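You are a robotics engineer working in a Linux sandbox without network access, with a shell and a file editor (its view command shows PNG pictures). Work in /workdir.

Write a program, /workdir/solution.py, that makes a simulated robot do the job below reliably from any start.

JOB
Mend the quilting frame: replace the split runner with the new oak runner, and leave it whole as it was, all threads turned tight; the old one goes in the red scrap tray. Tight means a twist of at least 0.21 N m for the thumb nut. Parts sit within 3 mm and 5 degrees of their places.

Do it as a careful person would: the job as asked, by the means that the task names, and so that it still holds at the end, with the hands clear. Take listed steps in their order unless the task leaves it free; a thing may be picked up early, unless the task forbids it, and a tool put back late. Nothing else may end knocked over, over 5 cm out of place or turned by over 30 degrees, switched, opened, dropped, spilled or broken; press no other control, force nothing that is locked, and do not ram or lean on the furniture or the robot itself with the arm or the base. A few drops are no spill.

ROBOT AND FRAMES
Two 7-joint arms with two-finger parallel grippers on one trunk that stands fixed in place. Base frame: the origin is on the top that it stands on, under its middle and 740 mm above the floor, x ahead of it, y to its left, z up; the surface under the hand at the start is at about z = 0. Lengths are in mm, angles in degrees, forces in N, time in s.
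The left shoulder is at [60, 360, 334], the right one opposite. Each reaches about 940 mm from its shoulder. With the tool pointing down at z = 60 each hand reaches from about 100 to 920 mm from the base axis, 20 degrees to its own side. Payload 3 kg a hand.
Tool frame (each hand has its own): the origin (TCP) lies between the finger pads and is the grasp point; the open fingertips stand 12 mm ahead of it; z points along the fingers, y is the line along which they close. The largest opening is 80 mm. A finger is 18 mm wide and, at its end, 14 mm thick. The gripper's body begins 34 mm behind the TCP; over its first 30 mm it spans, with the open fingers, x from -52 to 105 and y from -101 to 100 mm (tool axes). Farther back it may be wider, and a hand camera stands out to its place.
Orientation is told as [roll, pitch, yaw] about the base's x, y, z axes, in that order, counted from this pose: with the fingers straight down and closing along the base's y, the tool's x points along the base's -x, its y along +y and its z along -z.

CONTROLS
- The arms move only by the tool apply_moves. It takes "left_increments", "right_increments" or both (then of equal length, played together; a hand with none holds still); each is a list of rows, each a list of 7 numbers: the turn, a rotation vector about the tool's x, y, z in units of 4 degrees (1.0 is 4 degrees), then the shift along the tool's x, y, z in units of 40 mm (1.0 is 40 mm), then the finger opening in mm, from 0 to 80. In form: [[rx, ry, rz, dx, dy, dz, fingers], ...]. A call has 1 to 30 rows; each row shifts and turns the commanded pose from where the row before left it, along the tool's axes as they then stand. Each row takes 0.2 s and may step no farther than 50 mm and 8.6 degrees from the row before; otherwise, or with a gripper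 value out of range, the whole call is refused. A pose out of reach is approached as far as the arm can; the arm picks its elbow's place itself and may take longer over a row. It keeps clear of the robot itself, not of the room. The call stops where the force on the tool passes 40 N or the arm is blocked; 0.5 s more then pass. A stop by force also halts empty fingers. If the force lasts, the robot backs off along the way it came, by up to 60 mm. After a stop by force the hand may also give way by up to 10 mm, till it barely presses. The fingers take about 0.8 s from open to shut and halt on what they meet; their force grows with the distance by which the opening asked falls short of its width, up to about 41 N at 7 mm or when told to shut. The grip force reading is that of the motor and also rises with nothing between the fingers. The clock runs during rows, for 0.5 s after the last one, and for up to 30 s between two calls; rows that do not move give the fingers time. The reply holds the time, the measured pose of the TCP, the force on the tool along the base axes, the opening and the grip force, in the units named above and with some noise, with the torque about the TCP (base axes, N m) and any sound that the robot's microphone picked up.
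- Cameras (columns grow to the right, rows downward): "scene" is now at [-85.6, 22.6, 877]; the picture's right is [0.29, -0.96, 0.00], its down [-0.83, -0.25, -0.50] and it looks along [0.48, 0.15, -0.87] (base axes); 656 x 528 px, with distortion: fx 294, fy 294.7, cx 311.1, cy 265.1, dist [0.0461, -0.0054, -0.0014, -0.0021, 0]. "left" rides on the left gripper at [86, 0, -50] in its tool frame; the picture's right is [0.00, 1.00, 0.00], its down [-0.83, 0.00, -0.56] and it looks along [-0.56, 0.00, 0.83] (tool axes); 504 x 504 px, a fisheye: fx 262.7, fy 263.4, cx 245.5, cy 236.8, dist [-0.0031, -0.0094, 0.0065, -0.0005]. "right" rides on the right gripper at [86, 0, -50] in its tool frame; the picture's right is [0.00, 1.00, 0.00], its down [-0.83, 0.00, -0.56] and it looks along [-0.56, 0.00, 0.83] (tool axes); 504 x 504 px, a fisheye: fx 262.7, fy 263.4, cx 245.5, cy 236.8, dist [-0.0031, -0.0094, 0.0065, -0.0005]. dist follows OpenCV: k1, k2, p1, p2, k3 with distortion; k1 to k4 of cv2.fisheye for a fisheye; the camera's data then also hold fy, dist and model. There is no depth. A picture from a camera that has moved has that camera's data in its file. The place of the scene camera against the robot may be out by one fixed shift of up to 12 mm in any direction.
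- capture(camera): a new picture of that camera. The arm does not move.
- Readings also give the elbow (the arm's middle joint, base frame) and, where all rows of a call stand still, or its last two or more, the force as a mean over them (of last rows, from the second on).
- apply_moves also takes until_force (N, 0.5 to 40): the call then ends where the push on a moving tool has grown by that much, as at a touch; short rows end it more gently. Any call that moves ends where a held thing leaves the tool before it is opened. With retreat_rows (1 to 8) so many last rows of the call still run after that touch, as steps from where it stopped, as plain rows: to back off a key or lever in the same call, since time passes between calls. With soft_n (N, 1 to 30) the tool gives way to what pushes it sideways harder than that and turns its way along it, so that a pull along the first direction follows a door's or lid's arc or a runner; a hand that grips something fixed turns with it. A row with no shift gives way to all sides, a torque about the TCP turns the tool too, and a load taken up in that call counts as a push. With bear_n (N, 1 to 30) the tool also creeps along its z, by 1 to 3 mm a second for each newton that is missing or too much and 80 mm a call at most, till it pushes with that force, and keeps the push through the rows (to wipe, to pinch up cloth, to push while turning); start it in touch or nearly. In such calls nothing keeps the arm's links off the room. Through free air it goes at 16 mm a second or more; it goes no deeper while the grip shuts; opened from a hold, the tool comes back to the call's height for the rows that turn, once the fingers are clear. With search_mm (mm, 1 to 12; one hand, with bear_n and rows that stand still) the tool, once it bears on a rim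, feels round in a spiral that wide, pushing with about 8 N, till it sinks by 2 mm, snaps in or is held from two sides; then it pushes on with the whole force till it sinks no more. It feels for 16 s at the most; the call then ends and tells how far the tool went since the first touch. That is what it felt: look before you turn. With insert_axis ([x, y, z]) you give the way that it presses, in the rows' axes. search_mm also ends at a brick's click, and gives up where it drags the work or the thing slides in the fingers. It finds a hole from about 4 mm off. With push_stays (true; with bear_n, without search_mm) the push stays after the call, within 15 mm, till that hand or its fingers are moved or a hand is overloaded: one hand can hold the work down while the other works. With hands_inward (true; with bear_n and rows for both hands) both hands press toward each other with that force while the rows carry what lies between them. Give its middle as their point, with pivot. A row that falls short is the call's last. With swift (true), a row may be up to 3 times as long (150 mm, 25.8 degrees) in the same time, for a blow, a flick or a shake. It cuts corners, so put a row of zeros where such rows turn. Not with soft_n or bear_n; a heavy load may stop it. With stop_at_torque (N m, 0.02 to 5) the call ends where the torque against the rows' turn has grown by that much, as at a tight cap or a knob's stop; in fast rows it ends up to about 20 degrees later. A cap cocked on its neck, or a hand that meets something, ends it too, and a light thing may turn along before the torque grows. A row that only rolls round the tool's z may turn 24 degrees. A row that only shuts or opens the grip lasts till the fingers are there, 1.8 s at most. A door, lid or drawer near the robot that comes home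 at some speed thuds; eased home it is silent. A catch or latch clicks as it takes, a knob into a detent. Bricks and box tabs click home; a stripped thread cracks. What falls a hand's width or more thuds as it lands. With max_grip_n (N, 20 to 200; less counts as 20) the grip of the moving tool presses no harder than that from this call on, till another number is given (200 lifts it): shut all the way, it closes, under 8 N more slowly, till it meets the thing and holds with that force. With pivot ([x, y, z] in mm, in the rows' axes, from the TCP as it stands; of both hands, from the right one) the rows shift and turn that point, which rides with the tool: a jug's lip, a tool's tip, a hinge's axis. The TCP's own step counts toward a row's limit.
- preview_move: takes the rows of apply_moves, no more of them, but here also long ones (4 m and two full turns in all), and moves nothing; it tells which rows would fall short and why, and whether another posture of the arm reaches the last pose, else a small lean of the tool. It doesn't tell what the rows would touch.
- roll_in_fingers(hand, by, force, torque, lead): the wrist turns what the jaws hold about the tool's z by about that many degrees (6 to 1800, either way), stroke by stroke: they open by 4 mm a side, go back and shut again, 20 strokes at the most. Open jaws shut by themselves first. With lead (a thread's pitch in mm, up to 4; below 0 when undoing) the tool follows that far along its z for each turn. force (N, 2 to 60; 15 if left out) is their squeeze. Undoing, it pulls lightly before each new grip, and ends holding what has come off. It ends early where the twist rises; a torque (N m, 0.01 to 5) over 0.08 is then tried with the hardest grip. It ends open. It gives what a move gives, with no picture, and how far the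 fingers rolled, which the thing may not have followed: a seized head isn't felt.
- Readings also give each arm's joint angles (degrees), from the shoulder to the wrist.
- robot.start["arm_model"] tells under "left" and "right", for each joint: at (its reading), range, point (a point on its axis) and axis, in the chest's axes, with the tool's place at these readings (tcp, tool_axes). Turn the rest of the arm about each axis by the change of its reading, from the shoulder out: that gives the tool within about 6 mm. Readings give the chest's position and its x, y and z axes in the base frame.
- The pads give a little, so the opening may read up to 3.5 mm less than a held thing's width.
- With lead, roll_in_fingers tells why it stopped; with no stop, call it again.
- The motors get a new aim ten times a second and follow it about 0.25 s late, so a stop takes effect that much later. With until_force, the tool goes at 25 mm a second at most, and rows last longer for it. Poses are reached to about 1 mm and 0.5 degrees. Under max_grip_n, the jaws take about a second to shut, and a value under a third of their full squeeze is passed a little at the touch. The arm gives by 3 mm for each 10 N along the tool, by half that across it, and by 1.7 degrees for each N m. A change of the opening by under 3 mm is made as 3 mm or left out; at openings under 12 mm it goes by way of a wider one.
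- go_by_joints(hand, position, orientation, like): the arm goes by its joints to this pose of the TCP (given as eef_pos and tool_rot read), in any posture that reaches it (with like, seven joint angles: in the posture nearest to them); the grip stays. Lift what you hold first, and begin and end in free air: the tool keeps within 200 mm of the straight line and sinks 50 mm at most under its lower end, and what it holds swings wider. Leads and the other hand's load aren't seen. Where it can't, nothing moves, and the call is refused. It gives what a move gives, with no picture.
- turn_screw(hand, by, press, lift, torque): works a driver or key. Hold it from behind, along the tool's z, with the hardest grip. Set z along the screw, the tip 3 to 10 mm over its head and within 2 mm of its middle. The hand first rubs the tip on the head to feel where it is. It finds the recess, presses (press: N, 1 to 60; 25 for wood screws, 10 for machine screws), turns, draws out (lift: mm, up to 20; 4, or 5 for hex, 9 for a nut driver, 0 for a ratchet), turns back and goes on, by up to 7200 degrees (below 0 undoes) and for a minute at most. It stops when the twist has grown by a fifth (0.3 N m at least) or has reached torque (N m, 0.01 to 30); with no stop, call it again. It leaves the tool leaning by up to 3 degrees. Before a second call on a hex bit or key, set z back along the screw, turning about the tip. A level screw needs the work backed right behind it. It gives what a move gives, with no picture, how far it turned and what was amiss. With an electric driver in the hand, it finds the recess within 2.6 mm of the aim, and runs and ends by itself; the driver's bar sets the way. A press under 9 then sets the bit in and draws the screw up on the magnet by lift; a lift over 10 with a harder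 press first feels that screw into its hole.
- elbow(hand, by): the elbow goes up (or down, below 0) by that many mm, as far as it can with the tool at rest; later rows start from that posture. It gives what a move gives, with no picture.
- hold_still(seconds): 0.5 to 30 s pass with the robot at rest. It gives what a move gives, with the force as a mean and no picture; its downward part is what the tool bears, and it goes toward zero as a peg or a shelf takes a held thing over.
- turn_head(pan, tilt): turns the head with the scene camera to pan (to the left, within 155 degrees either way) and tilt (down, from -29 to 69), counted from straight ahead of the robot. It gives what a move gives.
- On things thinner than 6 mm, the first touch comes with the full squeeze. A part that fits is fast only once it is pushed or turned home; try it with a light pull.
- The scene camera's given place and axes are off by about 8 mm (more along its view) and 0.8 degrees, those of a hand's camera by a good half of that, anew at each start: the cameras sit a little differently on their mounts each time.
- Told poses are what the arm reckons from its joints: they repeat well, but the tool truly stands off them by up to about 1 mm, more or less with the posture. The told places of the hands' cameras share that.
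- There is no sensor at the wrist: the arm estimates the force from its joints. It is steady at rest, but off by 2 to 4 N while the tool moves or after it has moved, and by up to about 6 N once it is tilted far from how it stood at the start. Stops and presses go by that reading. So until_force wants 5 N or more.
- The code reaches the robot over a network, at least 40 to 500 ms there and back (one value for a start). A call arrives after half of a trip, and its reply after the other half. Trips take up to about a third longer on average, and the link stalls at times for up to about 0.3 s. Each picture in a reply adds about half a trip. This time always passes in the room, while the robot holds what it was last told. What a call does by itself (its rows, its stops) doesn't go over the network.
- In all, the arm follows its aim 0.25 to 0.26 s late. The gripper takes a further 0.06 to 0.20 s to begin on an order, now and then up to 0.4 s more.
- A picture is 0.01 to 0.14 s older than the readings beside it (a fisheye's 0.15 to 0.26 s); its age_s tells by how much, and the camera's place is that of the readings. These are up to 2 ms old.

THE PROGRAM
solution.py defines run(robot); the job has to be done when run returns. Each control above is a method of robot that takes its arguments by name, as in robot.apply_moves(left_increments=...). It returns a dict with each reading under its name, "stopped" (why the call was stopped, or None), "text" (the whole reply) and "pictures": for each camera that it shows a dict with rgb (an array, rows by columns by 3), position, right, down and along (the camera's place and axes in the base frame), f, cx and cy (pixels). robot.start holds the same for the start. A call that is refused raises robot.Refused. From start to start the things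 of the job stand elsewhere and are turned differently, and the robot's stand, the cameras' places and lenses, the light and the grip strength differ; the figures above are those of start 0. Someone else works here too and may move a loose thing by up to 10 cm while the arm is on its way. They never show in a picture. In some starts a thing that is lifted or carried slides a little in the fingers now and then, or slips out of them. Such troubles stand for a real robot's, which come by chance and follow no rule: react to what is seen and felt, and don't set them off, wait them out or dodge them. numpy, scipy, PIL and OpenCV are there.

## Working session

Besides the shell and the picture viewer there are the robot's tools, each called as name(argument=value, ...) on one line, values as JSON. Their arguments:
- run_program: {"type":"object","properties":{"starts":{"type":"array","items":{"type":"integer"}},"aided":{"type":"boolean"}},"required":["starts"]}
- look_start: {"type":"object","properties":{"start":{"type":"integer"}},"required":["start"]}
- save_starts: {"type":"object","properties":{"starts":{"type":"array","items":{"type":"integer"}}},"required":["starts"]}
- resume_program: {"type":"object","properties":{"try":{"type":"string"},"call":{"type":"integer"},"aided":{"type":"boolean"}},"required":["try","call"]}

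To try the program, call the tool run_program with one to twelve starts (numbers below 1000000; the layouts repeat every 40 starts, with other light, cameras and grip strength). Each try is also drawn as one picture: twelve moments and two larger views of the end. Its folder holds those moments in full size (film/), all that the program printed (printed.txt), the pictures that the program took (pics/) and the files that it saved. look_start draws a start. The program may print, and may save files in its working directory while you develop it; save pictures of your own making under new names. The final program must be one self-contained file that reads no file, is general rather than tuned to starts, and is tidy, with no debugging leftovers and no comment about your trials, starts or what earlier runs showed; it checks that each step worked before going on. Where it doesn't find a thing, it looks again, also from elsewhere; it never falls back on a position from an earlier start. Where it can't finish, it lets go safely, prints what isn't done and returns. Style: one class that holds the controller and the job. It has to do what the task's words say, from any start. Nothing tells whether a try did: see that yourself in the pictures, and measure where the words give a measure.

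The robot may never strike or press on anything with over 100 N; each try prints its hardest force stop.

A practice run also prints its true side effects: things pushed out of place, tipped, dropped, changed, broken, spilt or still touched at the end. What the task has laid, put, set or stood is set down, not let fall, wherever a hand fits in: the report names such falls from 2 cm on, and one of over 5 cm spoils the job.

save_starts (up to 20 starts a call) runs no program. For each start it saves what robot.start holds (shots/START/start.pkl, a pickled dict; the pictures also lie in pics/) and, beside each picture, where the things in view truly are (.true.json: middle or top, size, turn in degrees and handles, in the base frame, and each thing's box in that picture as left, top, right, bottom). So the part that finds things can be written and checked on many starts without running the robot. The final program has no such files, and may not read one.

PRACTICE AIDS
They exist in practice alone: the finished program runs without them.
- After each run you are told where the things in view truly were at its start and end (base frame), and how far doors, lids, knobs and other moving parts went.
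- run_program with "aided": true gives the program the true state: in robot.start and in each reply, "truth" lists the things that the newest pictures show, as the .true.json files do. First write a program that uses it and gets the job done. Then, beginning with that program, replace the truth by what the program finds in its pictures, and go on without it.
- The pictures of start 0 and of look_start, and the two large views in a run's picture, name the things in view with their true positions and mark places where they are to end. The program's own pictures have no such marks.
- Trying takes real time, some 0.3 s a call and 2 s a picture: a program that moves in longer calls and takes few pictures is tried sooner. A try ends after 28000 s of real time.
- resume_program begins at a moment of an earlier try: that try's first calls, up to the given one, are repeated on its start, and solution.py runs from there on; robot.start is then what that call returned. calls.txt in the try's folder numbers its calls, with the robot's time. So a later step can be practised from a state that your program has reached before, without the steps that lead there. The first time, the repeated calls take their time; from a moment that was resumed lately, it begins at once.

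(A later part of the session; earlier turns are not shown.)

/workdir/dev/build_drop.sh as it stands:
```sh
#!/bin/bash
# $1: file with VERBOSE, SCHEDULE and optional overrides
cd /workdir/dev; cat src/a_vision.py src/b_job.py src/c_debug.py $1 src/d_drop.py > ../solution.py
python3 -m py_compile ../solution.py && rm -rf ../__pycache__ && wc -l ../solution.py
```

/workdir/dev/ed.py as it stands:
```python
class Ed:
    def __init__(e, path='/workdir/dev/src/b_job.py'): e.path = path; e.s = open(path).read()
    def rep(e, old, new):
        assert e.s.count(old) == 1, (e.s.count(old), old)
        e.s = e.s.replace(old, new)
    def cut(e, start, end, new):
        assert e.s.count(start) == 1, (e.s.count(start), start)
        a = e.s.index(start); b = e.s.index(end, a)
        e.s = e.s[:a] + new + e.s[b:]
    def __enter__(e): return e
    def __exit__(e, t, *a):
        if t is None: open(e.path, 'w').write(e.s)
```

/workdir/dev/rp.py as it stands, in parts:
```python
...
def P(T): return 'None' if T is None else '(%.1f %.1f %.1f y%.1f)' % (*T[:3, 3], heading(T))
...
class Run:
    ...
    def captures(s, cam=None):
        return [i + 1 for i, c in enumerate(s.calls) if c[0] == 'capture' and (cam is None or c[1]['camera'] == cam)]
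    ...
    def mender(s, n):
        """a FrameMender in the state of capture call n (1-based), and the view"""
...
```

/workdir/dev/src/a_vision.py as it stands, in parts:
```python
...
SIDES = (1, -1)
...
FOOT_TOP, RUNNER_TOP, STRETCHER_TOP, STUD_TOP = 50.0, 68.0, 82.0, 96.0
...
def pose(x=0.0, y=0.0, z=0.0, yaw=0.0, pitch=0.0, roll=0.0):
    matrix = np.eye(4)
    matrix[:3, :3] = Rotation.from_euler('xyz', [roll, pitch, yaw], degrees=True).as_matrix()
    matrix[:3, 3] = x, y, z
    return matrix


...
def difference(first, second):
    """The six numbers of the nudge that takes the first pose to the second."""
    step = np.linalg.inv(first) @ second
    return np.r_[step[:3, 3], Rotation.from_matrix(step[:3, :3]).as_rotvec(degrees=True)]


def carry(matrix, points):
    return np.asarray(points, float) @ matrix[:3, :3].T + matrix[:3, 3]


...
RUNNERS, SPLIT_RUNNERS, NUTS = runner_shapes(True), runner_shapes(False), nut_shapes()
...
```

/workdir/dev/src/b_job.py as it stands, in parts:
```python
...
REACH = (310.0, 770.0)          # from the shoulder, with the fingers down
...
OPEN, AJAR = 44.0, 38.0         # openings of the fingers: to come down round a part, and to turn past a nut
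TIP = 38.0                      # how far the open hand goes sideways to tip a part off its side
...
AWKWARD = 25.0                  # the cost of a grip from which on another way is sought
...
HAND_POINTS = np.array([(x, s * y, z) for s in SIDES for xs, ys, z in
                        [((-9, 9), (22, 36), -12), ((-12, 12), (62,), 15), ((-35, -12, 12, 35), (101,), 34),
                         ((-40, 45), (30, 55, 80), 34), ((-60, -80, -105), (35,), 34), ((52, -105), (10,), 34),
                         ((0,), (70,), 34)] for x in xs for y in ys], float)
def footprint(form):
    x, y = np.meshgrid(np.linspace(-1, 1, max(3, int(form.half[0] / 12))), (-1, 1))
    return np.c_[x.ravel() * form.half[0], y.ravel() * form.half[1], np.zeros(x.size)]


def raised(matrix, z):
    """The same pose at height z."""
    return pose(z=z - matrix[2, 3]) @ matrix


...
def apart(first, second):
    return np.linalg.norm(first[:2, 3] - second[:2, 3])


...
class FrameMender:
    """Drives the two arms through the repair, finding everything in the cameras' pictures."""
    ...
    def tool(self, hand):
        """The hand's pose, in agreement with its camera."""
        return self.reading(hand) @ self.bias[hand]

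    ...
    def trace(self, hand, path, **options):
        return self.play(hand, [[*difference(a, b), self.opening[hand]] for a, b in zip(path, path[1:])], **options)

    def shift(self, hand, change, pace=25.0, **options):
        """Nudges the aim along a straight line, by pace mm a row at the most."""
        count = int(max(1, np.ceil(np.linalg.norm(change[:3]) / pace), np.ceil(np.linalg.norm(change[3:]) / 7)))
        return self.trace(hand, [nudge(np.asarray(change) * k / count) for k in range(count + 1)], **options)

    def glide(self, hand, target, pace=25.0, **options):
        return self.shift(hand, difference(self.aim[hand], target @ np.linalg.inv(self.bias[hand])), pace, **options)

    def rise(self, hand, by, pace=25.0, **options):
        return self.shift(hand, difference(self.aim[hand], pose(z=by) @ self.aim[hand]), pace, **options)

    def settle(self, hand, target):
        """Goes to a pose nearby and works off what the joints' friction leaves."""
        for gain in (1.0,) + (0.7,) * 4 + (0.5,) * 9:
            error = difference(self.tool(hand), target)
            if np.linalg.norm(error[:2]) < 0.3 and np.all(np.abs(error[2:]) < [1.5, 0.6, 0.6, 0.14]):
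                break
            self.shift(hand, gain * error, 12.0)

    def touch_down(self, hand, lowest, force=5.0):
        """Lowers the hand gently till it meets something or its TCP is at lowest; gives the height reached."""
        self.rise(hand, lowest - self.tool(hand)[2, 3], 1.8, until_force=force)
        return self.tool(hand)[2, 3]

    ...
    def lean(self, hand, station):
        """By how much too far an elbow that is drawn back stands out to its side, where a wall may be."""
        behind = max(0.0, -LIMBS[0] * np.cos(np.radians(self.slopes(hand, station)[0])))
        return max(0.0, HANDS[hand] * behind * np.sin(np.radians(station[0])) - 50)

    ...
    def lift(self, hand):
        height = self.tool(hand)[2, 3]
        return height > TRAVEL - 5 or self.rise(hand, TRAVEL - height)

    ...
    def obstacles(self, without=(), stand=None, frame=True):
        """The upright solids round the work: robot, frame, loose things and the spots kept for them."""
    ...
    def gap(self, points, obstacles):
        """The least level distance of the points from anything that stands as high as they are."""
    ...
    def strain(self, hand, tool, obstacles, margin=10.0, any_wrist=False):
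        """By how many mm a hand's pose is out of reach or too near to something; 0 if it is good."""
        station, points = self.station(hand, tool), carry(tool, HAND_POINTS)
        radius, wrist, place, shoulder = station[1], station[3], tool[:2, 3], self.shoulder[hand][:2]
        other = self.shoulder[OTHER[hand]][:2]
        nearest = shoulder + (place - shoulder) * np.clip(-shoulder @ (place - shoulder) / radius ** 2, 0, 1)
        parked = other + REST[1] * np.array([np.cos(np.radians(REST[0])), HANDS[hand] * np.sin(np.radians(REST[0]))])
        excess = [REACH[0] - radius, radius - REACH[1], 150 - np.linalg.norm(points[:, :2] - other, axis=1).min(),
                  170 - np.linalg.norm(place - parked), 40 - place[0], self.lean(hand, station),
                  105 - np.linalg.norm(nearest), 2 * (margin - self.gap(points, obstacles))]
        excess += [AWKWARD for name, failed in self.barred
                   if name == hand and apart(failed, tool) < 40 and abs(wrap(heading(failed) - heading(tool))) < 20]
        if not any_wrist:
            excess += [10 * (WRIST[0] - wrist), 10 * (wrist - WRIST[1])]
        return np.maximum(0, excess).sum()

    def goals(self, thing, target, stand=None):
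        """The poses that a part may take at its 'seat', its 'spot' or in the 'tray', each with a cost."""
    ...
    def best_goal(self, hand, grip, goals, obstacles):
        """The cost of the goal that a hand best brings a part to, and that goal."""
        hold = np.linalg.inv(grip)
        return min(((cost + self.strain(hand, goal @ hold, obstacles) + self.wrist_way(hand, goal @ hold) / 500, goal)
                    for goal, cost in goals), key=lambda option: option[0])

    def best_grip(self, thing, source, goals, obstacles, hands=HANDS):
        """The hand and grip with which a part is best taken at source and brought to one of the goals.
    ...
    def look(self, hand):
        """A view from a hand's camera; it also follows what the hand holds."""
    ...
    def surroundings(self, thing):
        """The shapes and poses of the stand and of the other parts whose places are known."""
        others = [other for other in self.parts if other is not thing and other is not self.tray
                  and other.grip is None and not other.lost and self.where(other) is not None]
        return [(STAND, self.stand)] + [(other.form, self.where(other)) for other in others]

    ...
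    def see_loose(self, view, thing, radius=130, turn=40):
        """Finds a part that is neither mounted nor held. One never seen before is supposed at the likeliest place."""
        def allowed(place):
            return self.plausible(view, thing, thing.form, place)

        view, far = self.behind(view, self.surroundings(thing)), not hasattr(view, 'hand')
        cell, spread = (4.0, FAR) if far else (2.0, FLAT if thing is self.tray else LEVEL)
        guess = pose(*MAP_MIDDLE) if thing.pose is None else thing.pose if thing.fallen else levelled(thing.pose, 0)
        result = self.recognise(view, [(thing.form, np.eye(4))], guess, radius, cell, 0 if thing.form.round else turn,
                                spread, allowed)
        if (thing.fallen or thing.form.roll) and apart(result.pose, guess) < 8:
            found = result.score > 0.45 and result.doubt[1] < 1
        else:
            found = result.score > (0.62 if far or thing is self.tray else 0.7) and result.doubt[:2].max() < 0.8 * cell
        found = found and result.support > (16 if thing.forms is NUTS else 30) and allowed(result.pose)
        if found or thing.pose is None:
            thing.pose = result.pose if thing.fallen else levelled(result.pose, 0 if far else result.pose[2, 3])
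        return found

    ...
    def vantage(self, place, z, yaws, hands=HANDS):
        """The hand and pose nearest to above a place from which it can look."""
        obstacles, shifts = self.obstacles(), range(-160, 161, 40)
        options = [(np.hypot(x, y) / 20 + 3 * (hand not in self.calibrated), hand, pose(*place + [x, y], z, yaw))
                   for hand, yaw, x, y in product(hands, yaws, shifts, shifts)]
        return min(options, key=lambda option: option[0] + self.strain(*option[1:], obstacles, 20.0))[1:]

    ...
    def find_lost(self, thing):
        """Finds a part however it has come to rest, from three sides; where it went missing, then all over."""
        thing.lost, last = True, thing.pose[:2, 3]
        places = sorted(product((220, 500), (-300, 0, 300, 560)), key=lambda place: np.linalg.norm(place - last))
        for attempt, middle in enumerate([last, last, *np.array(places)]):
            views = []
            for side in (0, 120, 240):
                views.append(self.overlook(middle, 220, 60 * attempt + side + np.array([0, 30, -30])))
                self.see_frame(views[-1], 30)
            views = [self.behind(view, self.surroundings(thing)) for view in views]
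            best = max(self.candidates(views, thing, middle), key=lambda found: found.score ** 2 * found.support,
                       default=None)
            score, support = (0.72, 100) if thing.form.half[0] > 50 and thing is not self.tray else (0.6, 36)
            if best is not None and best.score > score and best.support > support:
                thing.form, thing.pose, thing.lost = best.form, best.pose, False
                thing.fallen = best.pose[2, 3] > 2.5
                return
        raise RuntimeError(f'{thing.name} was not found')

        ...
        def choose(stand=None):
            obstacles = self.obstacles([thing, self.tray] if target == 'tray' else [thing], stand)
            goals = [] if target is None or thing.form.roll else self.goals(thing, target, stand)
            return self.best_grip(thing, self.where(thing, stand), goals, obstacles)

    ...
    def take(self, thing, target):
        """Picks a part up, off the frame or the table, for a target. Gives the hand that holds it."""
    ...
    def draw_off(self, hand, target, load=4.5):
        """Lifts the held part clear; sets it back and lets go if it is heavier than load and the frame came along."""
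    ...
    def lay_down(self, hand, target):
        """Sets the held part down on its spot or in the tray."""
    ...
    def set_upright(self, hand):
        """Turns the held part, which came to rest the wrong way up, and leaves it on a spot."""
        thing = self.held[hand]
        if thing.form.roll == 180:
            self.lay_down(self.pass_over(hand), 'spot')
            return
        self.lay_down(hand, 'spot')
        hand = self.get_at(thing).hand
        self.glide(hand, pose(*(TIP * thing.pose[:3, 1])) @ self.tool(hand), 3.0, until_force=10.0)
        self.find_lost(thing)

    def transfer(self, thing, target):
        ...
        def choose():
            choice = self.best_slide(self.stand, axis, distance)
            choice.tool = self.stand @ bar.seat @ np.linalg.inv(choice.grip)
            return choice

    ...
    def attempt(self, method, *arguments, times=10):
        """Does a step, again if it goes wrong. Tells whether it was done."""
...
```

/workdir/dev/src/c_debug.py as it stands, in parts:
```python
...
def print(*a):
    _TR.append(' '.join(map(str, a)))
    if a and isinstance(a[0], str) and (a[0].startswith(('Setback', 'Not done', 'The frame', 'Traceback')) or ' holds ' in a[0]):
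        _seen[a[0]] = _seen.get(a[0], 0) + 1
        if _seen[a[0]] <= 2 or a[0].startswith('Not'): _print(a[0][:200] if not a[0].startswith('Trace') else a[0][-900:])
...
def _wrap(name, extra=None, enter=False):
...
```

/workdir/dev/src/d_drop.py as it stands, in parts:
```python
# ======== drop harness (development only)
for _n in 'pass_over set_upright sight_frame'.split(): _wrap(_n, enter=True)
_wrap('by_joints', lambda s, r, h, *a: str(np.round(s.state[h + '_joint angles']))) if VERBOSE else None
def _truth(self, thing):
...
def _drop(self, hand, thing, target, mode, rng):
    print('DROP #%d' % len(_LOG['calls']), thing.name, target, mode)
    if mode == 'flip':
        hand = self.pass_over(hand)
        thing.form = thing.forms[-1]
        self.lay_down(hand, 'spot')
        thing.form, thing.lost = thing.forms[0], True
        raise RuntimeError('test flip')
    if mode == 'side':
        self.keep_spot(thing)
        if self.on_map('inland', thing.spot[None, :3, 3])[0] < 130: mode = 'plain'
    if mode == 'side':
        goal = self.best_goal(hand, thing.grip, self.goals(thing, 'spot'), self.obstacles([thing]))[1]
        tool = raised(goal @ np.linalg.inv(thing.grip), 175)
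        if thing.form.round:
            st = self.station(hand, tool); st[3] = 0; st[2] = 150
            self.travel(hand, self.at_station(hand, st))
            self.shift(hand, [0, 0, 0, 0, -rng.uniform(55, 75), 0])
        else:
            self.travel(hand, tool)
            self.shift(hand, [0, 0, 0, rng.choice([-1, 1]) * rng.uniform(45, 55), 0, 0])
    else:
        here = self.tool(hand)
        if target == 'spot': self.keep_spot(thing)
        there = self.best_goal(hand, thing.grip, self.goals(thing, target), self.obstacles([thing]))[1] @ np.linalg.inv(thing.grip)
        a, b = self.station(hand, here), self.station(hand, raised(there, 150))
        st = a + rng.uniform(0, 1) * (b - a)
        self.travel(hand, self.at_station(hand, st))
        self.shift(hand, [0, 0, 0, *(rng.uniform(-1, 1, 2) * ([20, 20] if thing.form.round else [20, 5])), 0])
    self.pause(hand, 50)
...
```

```bash
cd /workdir/dev; cp -r src src_v6; python3 - <<'E'
from ed import Ed
with Ed() as e:
    # reach beyond what the arm has costs much; more vantage points
    e.rep("""        excess = [REACH[0] - radius, radius - REACH[1], 150 - np.linalg.norm(points[:, :2] - other, axis=1).min(),
                  170 - np.linalg.norm(place - parked), 40 - place[0], self.lean(hand, station),
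                  105 - np.linalg.norm(nearest), 2 * (margin - self.gap(points, obstacles))]
""", """        gap = self.gap(points, obstacles)
        excess = [REACH[0] - radius, radius - REACH[1], 5 * (radius - REACH[1] - 20), 2 * (margin - gap), -5 * gap,
                  150 - np.linalg.norm(points[:, :2] - other, axis=1).min(), 170 - np.linalg.norm(place - parked),
                  40 - place[0], self.lean(hand, station), 105 - np.linalg.norm(nearest)]
""")
    e.rep("obstacles, shifts = self.obstacles(), range(-160, 161, 40)", "obstacles, shifts = self.obstacles(), (0, 40, -40, 80, -80, 120, -120, 170, -170, 230, -230)")
    # settle ends at a stop
    e.rep("""            if np.linalg.norm(error[:2]) < 0.3 and np.all(np.abs(error[2:]) < [1.5, 0.6, 0.6, 0.14]):
                break
            self.shift(hand, gain * error, 12.0)
""", """            there = np.linalg.norm(error[:2]) < 0.3 and np.all(np.abs(error[2:]) < [1.5, 0.6, 0.6, 0.14])
            if there or not self.shift(hand, gain * error, 12.0):
                break
""")
    # close views
    e.rep("""        if (thing.fallen or thing.form.roll) and apart(result.pose, guess) < 8:
            found = result.score > 0.45 and result.doubt[1] < 1
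        else:
            found = result.score > (0.62 if far or thing is self.tray else 0.7) and result.doubt[:2].max() < 0.8 * cell
""", """        there = apart(result.pose, guess) < 8
        if there and (thing.fallen or thing.form.roll):
            found = result.score > 0.45 and result.doubt[1] < 1
        else:
            least = 0.55 if there else 0.62 if far or thing is self.tray else 0.7
            found = result.score > least and result.doubt[:2].max() < 0.8 * cell
""")
    e.rep("score, support = (0.72, 100) if", "score, support = (0.72 if attempt == 0 else 0.66, 100) if")
    # tipping
    e.rep("""        self.glide(hand, pose(*(TIP * thing.pose[:3, 1])) @ self.tool(hand), 3.0, until_force=10.0)
        self.find_lost(thing)
""", """        start, across = self.tool(hand), OPEN / 2 - 1 - thing.form.half[1]
        for way, height in ((0, 0), (9, 10), (25, 14)):
            self.glide(hand, pose(*(across + way) * thing.pose[:2, 1], height) @ start, 3.0, until_force=10.0)
        self.find_lost(thing)
""")
E
grep -a "REFUSED" /workdir/runs/015_start0/trace.txt | tail -2 | cut -c250-700
```

```text
4928885275]} it found no way there; nothing moved
2581725672259]} it found no way there; nothing moved
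```

```bash
cd /workdir/dev; python3 - <<'E'
from ed import Ed
with Ed() as e:
    e.rep("""        offsets = [offset for offset in (0, 20, -20, 40, -40, 60, -60)
                   if offset == 0 or abs(offset) <= thing.form.half[0] - 90]
""", """        farthest = max(0, thing.form.half[0] - (12 if thing.fallen and not thing.form.round else 90))
        offsets = sorted((offset for offset in range(-120, 121, 20) if abs(offset) <= farthest), key=abs)
""")
    e.rep("""            if not near:
                self.glide(hand, raised(choice.tool, over))
                continue
            self.settle(hand, raised(choice.tool, found[2, 3] + thing.form.height + 17))
            if self.touch_down(hand, choice.tool[2, 3], 8.0) < choice.tool[2, 3] + 2:
                return choice
            self.lift(hand)
""", """            if not near:
                self.glide(hand, raised(choice.tool, over))
                continue
            above = pose(z=thing.form.height + 17 + choice.grip[2, 3]) @ choice.tool
            if not thing.fallen or self.glide(hand, above, 3.0, until_force=10.0):
                self.settle(hand, above)
                if self.touch_down(hand, choice.tool[2, 3], 8.0) < choice.tool[2, 3] + 2:
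                    return choice
            self.lift(hand)
            if thing.fallen:
                self.barred.append((hand, choice.tool))
                choice = choose()
""")
    e.rep("""        self.held[hand], thing.mounted, thing.fallen = thing, False, False
        self.look(hand)
        bottom = (self.tool(hand) @ thing.grip)[2, 3]
        height, load = (max(12, STUD_TOP + 6 - bottom), 4.5) if bottom > 20 else (12, 8.0)
        self.draw_off(hand, pose(z=height) @ self.tool(hand), load)
        self.lift(hand)
        return hand
""", """        on_table = not (thing.mounted or thing.fallen)
        self.held[hand], thing.mounted, thing.fallen = thing, False, False
        self.look(hand)
        if not (was_mounted or thing.form.round):
            self.trace(hand, self.way_out(hand), until_force=12.0)
        bottom = carry(self.tool(hand) @ thing.grip, footprint(thing.form))[:, 2].min()
        height, load = (12, 8.0) if on_table else (max(12, STUD_TOP + 6 - bottom), 4.5)
        self.draw_off(hand, pose(z=height) @ self.tool(hand), load)
        self.lift(hand)
        return hand

    def way_out(self, hand):
        \"\"\"The poses through which a hand best draws the bar that it has gripped from under what lies over it.\"\"\"
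        thing = self.held[hand]
        half, hold = thing.form.half, np.linalg.inv(thing.grip)
        points = np.array(list(product(np.linspace(-1, 1, 25), SIDES, (0, 2)))) * half
        points = np.vstack([carry(thing.grip, points), HAND_POINTS])
        solids = [(body, np.linalg.inv(at)) for form, at in self.surroundings(thing) for body in form.solids]
        options = []
        for side, tilt, way in product(SIDES, (0, 8, 16, 24), range(0, 161, 20)):
            end = self.tool(hand) @ thing.grip @ pose(-side * half[0])
            path = [end @ pose(pitch=-side * tilt * share) @ pose(side * (half[0] + way * share)) @ hold
                    for share in np.linspace(0, 1, 8)]
            swept = np.vstack([carry(tool, points) for tool in path + [pose(z=z) @ path[-1] for z in range(9, 73, 9)]])
            depths = [(body.half + [5, 5, -1] - np.abs(carry(inverse, swept) - body.middle)).min(1)
                      for body, inverse in solids]
            cost = np.clip([-1 - swept[:, 2], *depths], 0, None).sum() + way / 10 + tilt / 2
            options.append((cost, path if way or tilt else []))
        return min(options, key=lambda option: option[0])[1]
""")
    e.rep("""        on_table = not (thing.mounted or thing.fallen)
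        self.held[hand], thing.mounted, thing.fallen = thing, False, False
        self.look(hand)
        if not (was_mounted or thing.form.round):
            self.trace(hand, self.way_out(hand), until_force=12.0)
""", """        loose, on_table = not thing.mounted, not (thing.mounted or thing.fallen)
        self.held[hand], thing.mounted, thing.fallen = thing, False, False
        self.look(hand)
        if loose and not thing.form.round:
            self.trace(hand, self.way_out(hand), until_force=12.0)
""")
    e.rep("""        for _ in range(3):
            if thing.form.roll:
                self.set_upright(hand)
                hand = self.take(thing, target)
        if thing.form.roll:
            raise RuntimeError(f'{thing.name} could not be set upright')
        if target != 'spot':
            obstacles = self.obstacles([thing, self.tray])
            cost, goal = self.best_goal(hand, thing.grip, self.goals(thing, target), obstacles)
            if cost > AWKWARD and self.best_grip(thing, goal, [], obstacles).hand != hand:
                self.lay_down(hand, 'spot')
                hand = self.take(thing, target)
""", """        for _ in range(3):
            if thing.form.roll:
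                self.set_upright(hand)
                hand = self.take(thing, target)
        if thing.form.roll and target != 'tray':
            raise RuntimeError(f'{thing.name} could not be set upright')
        if target != 'spot':
            obstacles = self.obstacles([thing, self.tray])
            cost, goal = self.best_goal(hand, thing.grip, self.goals(thing, target), obstacles)
            by_its_end = abs(thing.grip[0, 3]) > 70
            if by_its_end or cost > AWKWARD and self.best_grip(thing, goal, [], obstacles).hand != hand:
                self.lay_down(hand, 'spot')
                hand = self.take(thing, target)
""")
    e.rep("self.attempt(self.transfer, self.held[hand], 'spot', times=3)", "self.attempt(self.lay_down, hand, 'spot', times=3)")
E
cat > t.py <<'E'
from rp import *
import time
for run, n in (('015_start5', 466), ('015_start6', 721), ('015_start11', 720), ('015_start6', 508), ('015_start6', 343), ('015_start5', 576), ('015_start5', 612)):
    R = Run(run)
    c = [k for k in R.captures() if k > n][0] if n not in (466, 576, 612) else n
    m, v = R.mender(c)
    for t in m.parts:
        if t.forms is not NUTS and t is not m.tray and (t.fallen or t.grip is not None):
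            print(run, c, t.name, P(t.pose), 'in frame', difference(m.stand, t.pose))
            if t.grip is None:
                ch = m.best_grip(t, t.pose, [], m.obstacles([t]))
                print('  grip', ch.hand, P(ch.tool), P(ch.grip), ch.cost, 'gap', m.gap(carry(ch.tool, HAND_POINTS), m.obstacles([t])))
                t.grip = ch.grip; m.held[ch.hand] = t; m.tool = lambda h: ch.tool; h = ch.hand
            else: h = v.name
            t0 = time.time(); p = m.way_out(h)
            print('  out', difference(p[0] @ t.grip, p[-1] @ t.grip) if p else None, time.time() - t0)
E
python3 t.py
```

```text
015_start5 466 stretcher 2 (463.3 409.1 41.9 y4.4) in frame [ -6.57   2.71  41.85 -18.2   14.97  77.41]
  out [-60.  -0.   0.  -0.   0.   0.] 0.2997443675994873
015_start6 726 stretcher 2 (276.1 -139.9 22.0 y36.3) in frame [ 36.06 -50.41  22.29  10.62  -6.97  59.58]
  grip left (243.1 -166.0 29.1 y-143.7) (-40.0 0.0 -15.0 y180.0) 109.96907360533767 gap -12.470830459637668
  out [-157.35    0.     37.86    0.      8.      0.  ] 0.29606056213378906
015_start6 726 split runner (708.1 19.4 4.5 y-91.6) in frame [371.54 264.94   4.8    0.01   0.02 -68.63]
  grip left (708.1 19.4 23.5 y-91.6) (0.0 0.0 -19.0 y0.0) 187.28587744435202 gap -23.894467900143677
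  out None 0.2821528911590576
015_start11 724 stretcher 1 (294.9 -205.4 35.4 y22.6) in frame [ 82.49 -34.63  35.97  15.04 -12.84  77.45]
  grip left (343.7 -186.1 68.1 y-157.4) (60.0 0.0 -15.0 y180.0) 4.047756926615449 gap 27.40776747132317
  out [117.74   0.    32.29  -0.    -8.     0.  ] 0.285433292388916
015_start11 724 split runner (706.7 18.1 4.3 y96.6) in frame [135.28 430.87   4.93   0.     0.   151.64]
  grip left (706.7 18.1 23.3 y-83.4) (0.0 0.0 -19.0 y180.0) 187.06266459993796 gap -23.86167916748295
  out None 0.26990175247192383
015_start6 512 split runner (708.1 19.4 4.5 y-91.6) in frame [371.05 263.21   4.1    0.01   0.02 -68.65]
  grip right (708.1 19.4 23.5 y88.4) (0.0 0.0 -19.0 y180.0) 187.37717307490118 gap -23.894467900143677
  out None 0.2928633689880371
015_start6 512 new runner (293.5 -140.5 36.1 y153.6) in frame [ 51.64 -45.84  35.77 -21.27  -1.96 175.45]
  grip left (289.2 -139.0 54.6 y153.6) (0.0 0.0 -19.0 y0.0) 0.00014587150419879434 gap 44.881729304639364
  out None 0.27464842796325684
015_start6 348 stretcher 1 (382.7 -75.9 65.4 y83.2) in frame [107.42  48.8   64.82   5.71  -7.75 105.79]
  grip left (379.5 -97.5 77.5 y-96.8) (-20.0 0.0 -15.0 y180.0) 1.3342527241033715 gap 15.275657340144335
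  out [20. -0.  0.  0.  0.  0.] 0.3057079315185547
015_start5 576 split runner (269.6 -160.9 4.1 y167.7) in frame [ 483.61 -346.9     3.52   -0.     -0.   -119.04]
  grip left (269.6 -160.9 23.1 y167.7) (0.0 0.0 -19.0 y0.0) 186.02432342623112 gap -23.714667028184554
  out None 0.2783188819885254
015_start5 576 new runner (263.2 -18.8 0.1 y3.5) in frame [ 345.72 -312.05   -0.45    0.      0.     76.77]
  out None 0.28414487838745117
015_start5 612 split runner (269.6 -160.9 4.1 y167.7) in frame [ 483.61 -346.9     3.52   -0.     -0.   -119.04]
  grip left (269.6 -160.9 23.1 y-12.3) (0.0 0.0 -19.0 y180.0) 186.11441496835272 gap -23.714667028184564
  out None 0.28288745880126953
015_start5 612 new runner (318.6 33.8 11.2 y17.2) in frame [ 311.3  -243.86   10.65    1.88   -4.99   90.36]
  out None 0.2760016918182373
```

```bash
cd /workdir/dev; python3 - <<'E'
from ed import Ed
with Ed('/workdir/dev/src/d_drop.py') as e:
    e.rep("""rng.uniform(45, 55), 0, 0])
""", """rng.uniform(45, 55), 0, 0])
            self.rise(hand, -95, 5.0, until_force=8.0)
""")
    e.rep("""    else:
        here = self.tool(hand)
""", """    elif mode == 'near':
        self.shift(hand, [*rng.uniform(-1, 1, 2) * [8, 12], -rng.uniform(0, 25), *(rng.uniform(-1, 1, 3) * [3, 3, 6])])
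    else:
        here = self.tool(hand)
""")
    e.rep("for _n in 'pass_over set_upright sight_frame'.split(): _wrap(_n, enter=True)", "for _n in 'pass_over set_upright sight_frame'.split(): _wrap(_n, enter=True)\n_wrap('way_out', lambda s, r, h: 'OUT %s' % (difference(r[0] @ s.held[h].grip, r[-1] @ s.held[h].grip) if r else None))")
E
cat > s_job2.py <<'E'
VERBOSE = False
def SCHEDULE(thing, target, rng):
    if thing.name == 'new runner': return ['side']
    if thing.forms is NUTS: return ['near'] if target == 'spot' and rng.random() < 0.3 else []
    if thing.name == 'split runner': return ['near']
    return ['near'] if target == 'spot' else ['side'] if thing.name[-1] == '1' else []
_os = FrameMender.steps
FrameMender.steps = lambda self: [s for s in _os(self) if not s[0].startswith(('tighten', 'put thumb'))]
_oa = FrameMender.attempt
FrameMender.attempt = lambda self, m, *a, times=4: _oa(self, m, *a, times=times)
E
./build_drop.sh s_job2.py
```

```text
1822 ../solution.py
```

run_program(starts=[7,12,13,14,15,22], aided=true)

```text
start 7: the program ran to its end; ended at 3638 s after 944 calls; force stops 0; side effects: frame nut on the floor; picture: runs/016_start7/film.png
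truly, at the start (base frame, mm): frame stand middle [363.0, 16.0, 48.0], turned 2.0 degrees; oak runner middle [361.0, 94.0, 59.0], turned 2.0 degrees; oak runner middle [482.0, 361.0, 9.0], turned 143.0 degrees; frame stretcher middle [238.0, 12.0, 75.0], turned 92.0 degrees; frame stretcher middle [488.0, 20.0, 75.0], turned 92.0 degrees; thumb nut middle [241.0, -66.0, 90.0], turned 2.0 degrees; thumb nut middle [236.0, 90.0, 90.0], turned 2.0 degrees; thumb nut middle [490.0, -58.0, 90.0], turned 2.0 degrees; thumb nut middle [486.0, 98.0, 90.0], turned 2.0 degrees; split runner middle [366.0, -62.0, 59.0], turned 2.0 degrees; scrap tray top [550.0, 441.0, 4.0], turned 45.0 degrees; red scrap tray middle [550.0, 441.0, 11.0], turned 45.0 degrees; quilting frame leaflet middle [317.0, 632.0, 133.0], turned 42.0 degrees; blue doll quilt middle [665.0, 732.0, 22.0], its own corners [[726.0, 669.0, 3.0], [599.0, 707.0, 3.0], [594.0, 829.0, 9.0], [661.0, 719.0, 72.0]], 27% lying open
truly, at the end (base frame, mm): frame stand middle [362.0, 15.0, 48.0], turned 2.0 degrees; oak runner middle [360.0, 93.0, 59.0], turned 2.0 degrees; oak runner middle [482.0, 361.0, 9.0], turned 143.0 degrees; frame stretcher middle [237.0, 11.0, 75.0], turned 92.0 degrees; frame stretcher middle [487.0, 20.0, 75.0], turned 92.0 degrees; thumb nut middle [240.0, -67.0, 90.0], turned 2.0 degrees; thumb nut middle [235.0, 89.0, 90.0], turned 2.0 degrees; thumb nut middle [623.0, 55.0, 8.0], turned 145.0 degrees; split runner middle [365.0, -62.0, 59.0], turned 2.0 degrees; scrap tray top [550.0, 441.0, 4.0], turned 45.0 degrees
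Setback: thumb nut 2 slipped out of the fingers.
Setback: thumb nut 2 was not found.
Setback: thumb nut 2 was not found.
Not done: take thumb nut 2 off; take thumb nut 3 off; take thumb nut 4 off; take stretcher 1 off; take stretcher 2 off; put the split runner in the scrap tray; put new runner on; put stretcher 1 on; p

start 12: the program ran to its end; ended at 1763 s after 899 calls; force stops 0; side effects: none; picture: runs/016_start12/film.png
truly, at the start (base frame, mm): frame stand middle [266.0, -59.0, 48.0], turned 35.0 degrees; oak runner middle [221.0, 5.0, 59.0], turned 35.0 degrees; oak runner middle [596.0, 9.0, 9.0], turned 96.0 degrees; frame stretcher middle [163.0, -130.0, 75.0], turned 125.0 degrees; frame stretcher middle [369.0, 12.0, 75.0], turned 125.0 degrees; thumb nut middle [207.0, -194.0, 90.0], turned 35.0 degrees; thumb nut middle [119.0, -66.0, 90.0], turned 35.0 degrees; thumb nut middle [413.0, -52.0, 90.0], turned 35.0 degrees; thumb nut middle [324.0, 76.0, 90.0], turned 35.0 degrees; split runner middle [310.0, -123.0, 59.0], turned 35.0 degrees; scrap tray top [704.0, 27.0, 4.0], turned -1.0 degrees; quilting frame leaflet middle [655.0, 330.0, 133.0], turned 4.0 degrees; red scrap tray middle [704.0, 27.0, 11.0], turned -1.0 degrees
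truly, at the end (base frame, mm): frame stand middle [265.0, -58.0, 48.0], turned 34.0 degrees; oak runner middle [221.0, 7.0, 59.0], turned 34.0 degrees; oak runner middle [310.0, -123.0, 59.0], turned 34.0 degrees; frame stretcher middle [161.0, -129.0, 75.0], turned 124.0 degrees; frame stretcher middle [369.0, 12.0, 75.0], turned 124.0 degrees; thumb nut middle [186.0, 57.0, 8.0], turned -176.0 degrees; thumb nut middle [247.0, 97.0, 8.0], turned 176.0 degrees; thumb nut middle [194.0, 156.0, 8.0], turned 169.0 degrees; thumb nut middle [715.0, -204.0, 8.0], turned 123.0 degrees; split runner middle [700.0, 23.0, 13.0], turned 90.0 degrees; scrap tray top [704.0, 27.0, 4.0], turned -1.0 degrees
Setback: thumb nut 2 slipped out of the fingers.
Setback: thumb nut 3 slipped out of the fingers.
Setback: stretcher 1 slipped out of the fingers.
Setback: stretcher 2 slipped out of the fingers.
Setback: split runner slipped out of the fingers.
Setback: there was no bare ground under split runner.
Setback: new runner slipped out of the fingers.
Setback: stretcher 1 slipped out of the fingers.
The frame is mended.

start 13: the program ran to its end; ended at 875 s after 488 calls; force stops 3, the hardest at 40 N; side effects: none; picture: runs/016_start13/film.png
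truly, at the start (base frame, mm): frame stand middle [317.0, -82.0, 48.0], turned 16.0 degrees; oak runner middle [296.0, -7.0, 59.0], turned 16.0 degrees; oak runner middle [581.0, 18.0, 9.0], turned 95.0 degrees; frame stretcher middle [197.0, -116.0, 75.0], turned 106.0 degrees; frame stretcher middle [438.0, -47.0, 75.0], turned 106.0 degrees; thumb nut middle [219.0, -191.0, 90.0], turned 16.0 degrees; thumb nut middle [176.0, -41.0, 90.0], turned 16.0 degrees; thumb nut middle [459.0, -122.0, 90.0], turned 16.0 degrees; thumb nut middle [416.0, 28.0, 90.0], turned 16.0 degrees; split runner middle [339.0, -157.0, 59.0], turned 16.0 degrees; scrap tray top [700.0, 26.0, 4.0], turned -8.0 degrees; quilting frame leaflet middle [662.0, 319.0, 133.0], turned 0.0 degrees; red scrap tray middle [700.0, 26.0, 11.0], turned -8.0 degrees
truly, at the end (base frame, mm): frame stand middle [301.0, -25.0, 48.0], turned 16.0 degrees; oak runner middle [279.0, 50.0, 59.0], turned 16.0 degrees; oak runner middle [583.0, 18.0, 9.0], turned 95.0 degrees; frame stretcher middle [181.0, -60.0, 75.0], turned 106.0 degrees; frame stretcher middle [540.0, 59.0, 7.0], turned 91.0 degrees; thumb nut middle [361.0, 255.0, 8.0], turned -177.0 degrees; thumb nut middle [180.0, 175.0, 8.0], turned 79.0 degrees; thumb nut middle [280.0, 197.0, 8.0], turned -159.0 degrees; thumb nut middle [700.0, -204.0, 8.0], turned 113.0 degrees; split runner middle [323.0, -100.0, 59.0], turned 16.0 degrees; scrap tray top [700.0, 26.0, 4.0], turned -8.0 degrees
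Setback: stretcher 1 slipped out of the fingers.
Setback: the fingers could not be brought round stretcher 1.
Setback: the fingers could not be brought round stretcher 1.
Not done: take stretcher 1 off; take stretcher 2 off; put the split runner in the scrap tray; put new runner on; put stretcher 1 on; put stretcher 2 on; leave the frame where it stood.

start 14: the program ran to its end; ended at 1604 s after 370 calls; force stops 0; side effects: frame nut on the floor; picture: runs/016_start14/film.png
truly, at the start (base frame, mm): frame stand middle [333.0, -44.0, 48.0], turned -71.0 degrees; oak runner middle [407.0, -19.0, 59.0], turned -71.0 degrees; oak runner middle [568.0, 29.0, 9.0], turned 89.0 degrees; frame stretcher middle [293.0, 75.0, 75.0], turned 19.0 degrees; frame stretcher middle [373.0, -162.0, 75.0], turned 19.0 degrees; thumb nut middle [219.0, 50.0, 90.0], turned -71.0 degrees; thumb nut middle [367.0, 100.0, 90.0], turned -71.0 degrees; thumb nut middle [299.0, -187.0, 90.0], turned -71.0 degrees; thumb nut middle [447.0, -137.0, 90.0], turned -71.0 degrees; split runner middle [259.0, -69.0, 59.0], turned -71.0 degrees; scrap tray top [696.0, 23.0, 4.0], turned 8.0 degrees; quilting frame leaflet middle [671.0, 320.0, 133.0], turned 2.0 degrees; red scrap tray middle [696.0, 23.0, 11.0], turned 8.0 degrees; blue doll quilt middle [988.0, 148.0, 22.0], its own corners [[986.0, 60.0, 3.0], [923.0, 177.0, 3.0], [1006.0, 267.0, 9.0], [975.0, 142.0, 72.0]], 27% lying open
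truly, at the end (base frame, mm): frame stand middle [333.0, -44.0, 48.0], turned -71.0 degrees; oak runner middle [406.0, -19.0, 59.0], turned -71.0 degrees; oak runner middle [568.0, 29.0, 9.0], turned 89.0 degrees; frame stretcher middle [293.0, 75.0, 75.0], turned 19.0 degrees; frame stretcher middle [372.0, -162.0, 75.0], turned 19.0 degrees; thumb nut middle [219.0, 50.0, 90.0], turned -71.0 degrees; thumb nut middle [367.0, 100.0, 90.0], turned -71.0 degrees; thumb nut middle [299.0, -187.0, 90.0], turned -71.0 degrees; split runner middle [259.0, -69.0, 59.0], turned -71.0 degrees; scrap tray top [696.0, 23.0, 4.0], turned 8.0 degrees
Setback: thumb nut 1 slipped out of the fingers.
Setback: thumb nut 1 was not found.
Setback: thumb nut 1 was not found.
Not done: take thumb nut 1 off; take thumb nut 2 off; take thumb nut 3 off; take thumb nut 4 off; take stretcher 1 off; take stretcher 2 off; put the split runner in the scrap tray; put new runner on;

start 15: the program ran to its end; ended at 1584 s after 858 calls; force stops 0; side effects: none; picture: runs/016_start15/film.png
truly, at the start (base frame, mm): frame stand middle [320.0, -106.0, 48.0], turned 22.0 degrees; oak runner middle [291.0, -34.0, 59.0], turned 22.0 degrees; oak runner middle [577.0, 24.0, 9.0], turned 70.0 degrees; frame stretcher middle [204.0, -153.0, 75.0], turned 112.0 degrees; frame stretcher middle [436.0, -60.0, 75.0], turned 112.0 degrees; thumb nut middle [233.0, -225.0, 90.0], turned 22.0 degrees; thumb nut middle [175.0, -80.0, 90.0], turned 22.0 degrees; thumb nut middle [465.0, -132.0, 90.0], turned 22.0 degrees; thumb nut middle [407.0, 12.0, 90.0], turned 22.0 degrees; split runner middle [349.0, -179.0, 59.0], turned 22.0 degrees; scrap tray top [716.0,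 21.0, 4.0], turned -2.0 degrees; quilting frame leaflet middle [658.0, 323.0, 133.0], turned 3.0 degrees; red scrap tray middle [716.0, 21.0, 11.0], turned -2.0 degrees
truly, at the end (base frame, mm): frame stand middle [321.0, -105.0, 48.0], turned 22.0 degrees; oak runner middle [291.0, -32.0, 59.0], turned 22.0 degrees; oak runner middle [351.0, -177.0, 59.0], turned -158.0 degrees; frame stretcher middle [205.0, -153.0, 75.0], turned 112.0 degrees; frame stretcher middle [437.0, -58.0, 75.0], turned -67.0 degrees; thumb nut middle [534.0, 106.0, 8.0], turned 43.0 degrees; thumb nut middle [714.0, -214.0, 8.0], turned 110.0 degrees; thumb nut middle [634.0, -215.0, 8.0], turned 164.0 degrees; thumb nut middle [614.0, -134.0, 8.0], turned 147.0 degrees; split runner middle [713.0, 25.0, 13.0], turned -92.0 degrees; scrap tray top [716.0, 21.0, 4.0], turned -2.0 degrees
Setback: stretcher 1 slipped out of the fingers.
Setback: stretcher 2 slipped out of the fingers.
Setback: split runner slipped out of the fingers.
Setback: new runner slipped out of the fingers.
Setback: new runner slipped out of the fingers.
Setback: stretcher 1 slipped out of the fingers.
The frame is mended.

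start 22: the program ran to its end; ended at 1484 s after 442 calls; force stops 0; side effects: none; picture: runs/016_start22/film.png
truly, at the start (base frame, mm): frame stand middle [272.0, 13.0, 48.0], turned 5.0 degrees; oak runner middle [265.0, 91.0, 59.0], turned 5.0 degrees; oak runner middle [583.0, 15.0, 9.0], turned 91.0 degrees; frame stretcher middle [148.0, 2.0, 75.0], turned 95.0 degrees; frame stretcher middle [397.0, 25.0, 75.0], turned 95.0 degrees; thumb nut middle [155.0, -76.0, 90.0], turned 5.0 degrees; thumb nut middle [141.0, 79.0, 90.0], turned 5.0 degrees; thumb nut middle [404.0, -52.0, 90.0], turned 5.0 degrees; thumb nut middle [389.0, 103.0, 90.0], turned 5.0 degrees; split runner middle [280.0, -64.0, 59.0], turned 5.0 degrees; scrap tray top [693.0, 26.0, 4.0], turned 8.0 degrees; quilting frame leaflet middle [655.0, 327.0, 133.0], turned -3.0 degrees; red scrap tray middle [693.0, 26.0, 11.0], turned 8.0 degrees
truly, at the end (base frame, mm): frame stand middle [297.0, 44.0, 48.0], turned 6.0 degrees; oak runner middle [289.0, 122.0, 59.0], turned 6.0 degrees; oak runner middle [583.0, 15.0, 9.0], turned 91.0 degrees; frame stretcher middle [173.0, 32.0, 75.0], turned 96.0 degrees; frame stretcher middle [422.0, 57.0, 75.0], turned 96.0 degrees; thumb nut middle [180.0, -46.0, 90.0], turned 6.0 degrees; thumb nut middle [165.0, 109.0, 90.0], turned 6.0 degrees; thumb nut middle [290.0, -42.0, 8.0], turned 132.0 degrees; thumb nut middle [632.0, -186.0, 8.0], turned 117.0 degrees; split runner middle [305.0, -33.0, 59.0], turned 6.0 degrees; scrap tray top [693.0, 26.0, 4.0], turned 8.0 degrees
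Setback: thumb nut 2 slipped out of the fingers.
Setback: the fingers could not be brought round thumb nut 2.
Setback: the fingers could not be brought round thumb nut 2.
Not done: take thumb nut 2 off; take thumb nut 3 off; take thumb nut 4 off; take stretcher 1 off; take stretcher 2 off; put the split runner in the scrap tray; put new runner on; put stretcher 1 on; p
```

```bash
cd /workdir/runs; for s in 7 14 12 15 13; do echo == $s; grep -a -E "DROP|FOUND|Setback|OUT \[|set_upright|!!" 016_start$s/trace.txt | grep -a -v "set_upright ->" | head -40 | cut -c1-190; done
```

```text
== 7
DROP #81 thumb nut 2 spot near
  223.7 #83    !! apply_moves None ['heard: thud']
  225.0 #84    !! apply_moves None ['heard: thud, thud']
Setback: thumb nut 2 slipped out of the fingers.
Setback: thumb nut 2 was not found.
FOUND #272 thumb nut 2 roll 90 (255.6 479.0 40.5 y0.1) [-1. -0.] mid [255. 479.  54.] truth [235.0, 89.0, 90.0] size [28.0, 28.0, 16.0] yaw 2.0 tilt 0 err 392.3
FOUND #330 thumb nut 2 roll 90 (255.7 477.4 42.0 y0.2) [-0.  0.] mid [256. 477.  56.] truth [235.0, 89.0, 90.0] size [28.0, 28.0, 16.0] yaw 2.0 tilt 0 err 390.6
FOUND #388 thumb nut 2 roll 90 (255.1 478.8 40.6 y0.1) [-1.  0.] mid [255. 479.  54.] truth [235.0, 89.0, 90.0] size [28.0, 28.0, 16.0] yaw 2.0 tilt 0 err 392.2
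FOUND #446 thumb nut 2 roll 90 (254.6 479.9 39.9 y0.5) [-1.  0.] mid [255. 480.  54.] truth [235.0, 89.0, 90.0] size [28.0, 28.0, 16.0] yaw 2.0 tilt 0 err 393.3
FOUND #502 thumb nut 2 roll 90 (253.6 480.9 39.6 y0.5) [-0.  0.] mid [254. 481.  53.] truth [235.0, 89.0, 90.0] size [28.0, 28.0, 16.0] yaw 2.0 tilt 0 err 394.1
FOUND #558 thumb nut 2 roll 90 (253.4 479.8 41.7 y0.1) [-0.  0.] mid [253. 480.  55.] truth [235.0, 89.0, 90.0] size [28.0, 28.0, 16.0] yaw 2.0 tilt 0 err 392.8
FOUND #612 thumb nut 2 roll 90 (252.6 481.2 40.2 y0.5) [-1.  0.] mid [253. 481.  54.] truth [235.0, 89.0, 90.0] size [28.0, 28.0, 16.0] yaw 2.0 tilt 0 err 394.4
Setback: thumb nut 2 was not found.
FOUND #774 thumb nut 2 roll 90 (252.6 480.8 41.1 y-0.2) [-0.  0.] mid [253. 481.  55.] truth [235.0, 89.0, 90.0] size [28.0, 28.0, 16.0] yaw 2.0 tilt 0 err 393.8
FOUND #828 thumb nut 2 roll 90 (252.2 481.5 40.0 y0.9) [-1. -1.] mid [252. 482.  54.] truth [235.0, 89.0, 90.0] size [28.0, 28.0, 16.0] yaw 2.0 tilt 0 err 394.8
Setback: thumb nut 2 was not found.
== 14
DROP #53 thumb nut 1 spot near
  150.7 #55    !! apply_moves None ['heard: thud']
  152.0 #56    !! apply_moves None ['heard: thud, thud']
Setback: thumb nut 1 slipped out of the fingers.
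Setback: thumb nut 1 was not found.
Setback: thumb nut 1 was not found.
Setback: thumb nut 1 was not found.
== 12
DROP #108 thumb nut 2 spot near
Setback: thumb nut 2 slipped out of the fingers.
FOUND #121 thumb nut 2 roll 0 (461.3 -19.7 89.1 y-1.9) [-2.  2.] mid [462. -19.  97.] truth [462.0, -19.0, 97.0] size [28.0, 28.0, 16.0] yaw -135.0 tilt 0 err 0.6
DROP #181 thumb nut 3 spot near
Setback: thumb nut 3 slipped out of the fingers.
FOUND #194 thumb nut 3 roll 0 (151.6 17.8 -0.2 y0.0) [1. 1.] mid [152.  18.   8.] truth [152.0, 18.0, 8.0] size [28.0, 28.0, 16.0] yaw -161.0 tilt 0 err 0.4
DROP #346 stretcher 1 spot near
Setback: stretcher 1 slipped out of the fingers.
FOUND #359 stretcher 1 roll 0 (535.6 23.1 -0.2 y113.2) [-0. -0.] mid [536.  23.   7.] truth [535.0, 24.0, 7.0] size [224.0, 28.0, 14.0] yaw 113.0 tilt 0 err 1.1
  902.8 #402   way_out right -> [(542.6 4.6 15.2 y113.4),(539.7 11.5 21.2 y113.4),(536.9 18.0 28.2 y113.4),(534.4 24.1 36.0 y113.4)] OUT [ 45.13  -0.    69.96   0.   -24.    -0.  ]
DROP #427 stretcher 2 spot near
Setback: stretcher 2 slipped out of the fingers.
FOUND #440 stretcher 2 roll 0 (250.3 -5.0 68.0 y132.1) [-1.  0.] mid [250.  -5.  75.] truth [250.0, -5.0, 75.0] size [224.0, 28.0, 14.0] yaw 132.0 tilt 180 err 0.3
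DROP #495 split runner tray near
Setback: split runner slipped out of the fingers.
FOUND #508 split runner roll 180 (304.2 20.9 49.9 y38.3) [1. 0.] mid [304.  21.  59.] truth [304.0, 21.0, 59.0] size [300.0, 30.0, 18.0] yaw 38.0 tilt 180 err 0.4
 1153.9 #527  >set_upright right
Setback: there was no bare ground under split runner.
DROP #606 new runner seat side
Setback: new runner slipped out of the fingers.
FOUND #622 new runner roll 0 (506.2 -119.7 11.3 y76.8) [0. 4.] mid [ 506. -119.   20.] truth [506.0, -118.0, 20.0] size [300.0, 30.0, 18.0] yaw 77.0 tilt 4 err 1.1
DROP #695 stretcher 1 seat side
Setback: stretcher 1 slipped out of the fingers.
FOUND #711 stretcher 1 roll 0 (548.0 -163.3 -0.9 y160.7) [0. 0.] mid [ 548. -163.    6.] truth [548.0, -163.0, 7.0] size [224.0, 28.0, 14.0] yaw 161.0 tilt 0 err 0.9
== 15
DROP #257 stretcher 1 spot near
Setback: stretcher 1 slipped out of the fingers.
FOUND #270 stretcher 1 roll 0 (507.2 77.7 -0.6 y92.3) [-2. -0.] mid [507.  78.   6.] truth [507.0, 78.0, 7.0] size [224.0, 28.0, 14.0] yaw 92.0 tilt 0 err 0.6
  676.5 #309   way_out right -> [(507.3 57.8 15.0 y92.3),(507.3 56.8 20.5 y92.3),(507.4 55.4 25.9 y92.3),(507.4 53.7 31.2 y92.3)] OUT [ -9.68   0.    45.55  -0.   -24.     0.  ]
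DROP #334 stretcher 2 spot near
Setback: stretcher 2 slipped out of the fingers.
FOUND #347 stretcher 2 roll 0 (174.1 118.9 68.0 y120.6) [-0. -0.] mid [174. 119.  75.] truth [174.0, 120.0, 75.0] size [224.0, 28.0, 14.0] yaw 121.0 tilt 180 err 1.2
DROP #402 split runner tray near
Setback: split runner slipped out of the fingers.
FOUND #415 split runner roll 0 (279.7 63.1 49.9 y14.0) [-0.  0.] mid [280.  63.  59.] truth [280.0, 64.0, 59.0] size [300.0, 30.0, 18.0] yaw 14.0 tilt 0 err 1.0
DROP #470 new runner seat side
Setback: new runner slipped out of the fingers.
FOUND #485 new runner roll 180 (705.1 -337.6 -0.7 y18.5) [1. 0.] no truth
 1061.0 #513   !! apply_moves stopped in row 1 (right hand): the held thing left the tool; the commanded pose is now the measured one []
Setback: new runner slipped out of the fingers.
FOUND #524 new runner roll 180 (705.8 -337.8 -0.7 y18.5) [-1.  0.] mid [ 706. -338.    8.] truth [707.0, -337.0, 9.0] size [300.0, 30.0, 18.0] yaw 18.0 tilt 180 err 1.6
 1133.1 #540  >set_upright right
DROP #651 stretcher 1 seat side
Setback: stretcher 1 slipped out of the fingers.
FOUND #667 stretcher 1 roll 0 (469.4 -188.4 -0.2 y0.7) [-1. -0.] mid [ 469. -188.    7.] truth [470.0, -188.0, 7.0] size [224.0, 28.0, 14.0] yaw -179.0 tilt 0 err 0.7
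== 13
DROP #257 stretcher 1 spot near
Setback: stretcher 1 slipped out of the fingers.
FOUND #270 stretcher 1 roll 0 (540.3 60.2 -0.3 y91.2) [-1. -0.] mid [540.  60.   7.] truth [540.0, 59.0, 7.0] size [224.0, 28.0, 14.0] yaw 91.0 tilt 0 err 1.2
Setback: the fingers could not be brought round stretcher 1.
  714.1 #350   !! apply_moves stopped in row 1 (right hand): the force on the tool passed its limit at 40 N (the readings are from after the stop); the commanded pose is now the measured one
Setback: the fingers could not be brought round stretcher 1.
  845.7 #462   !! apply_moves stopped in row 1 (right hand): the force on the tool passed its limit at 40 N (the readings are from after the stop); the commanded pose is now the measured one
Setback: the fingers could not be brought round stretcher 1.
```

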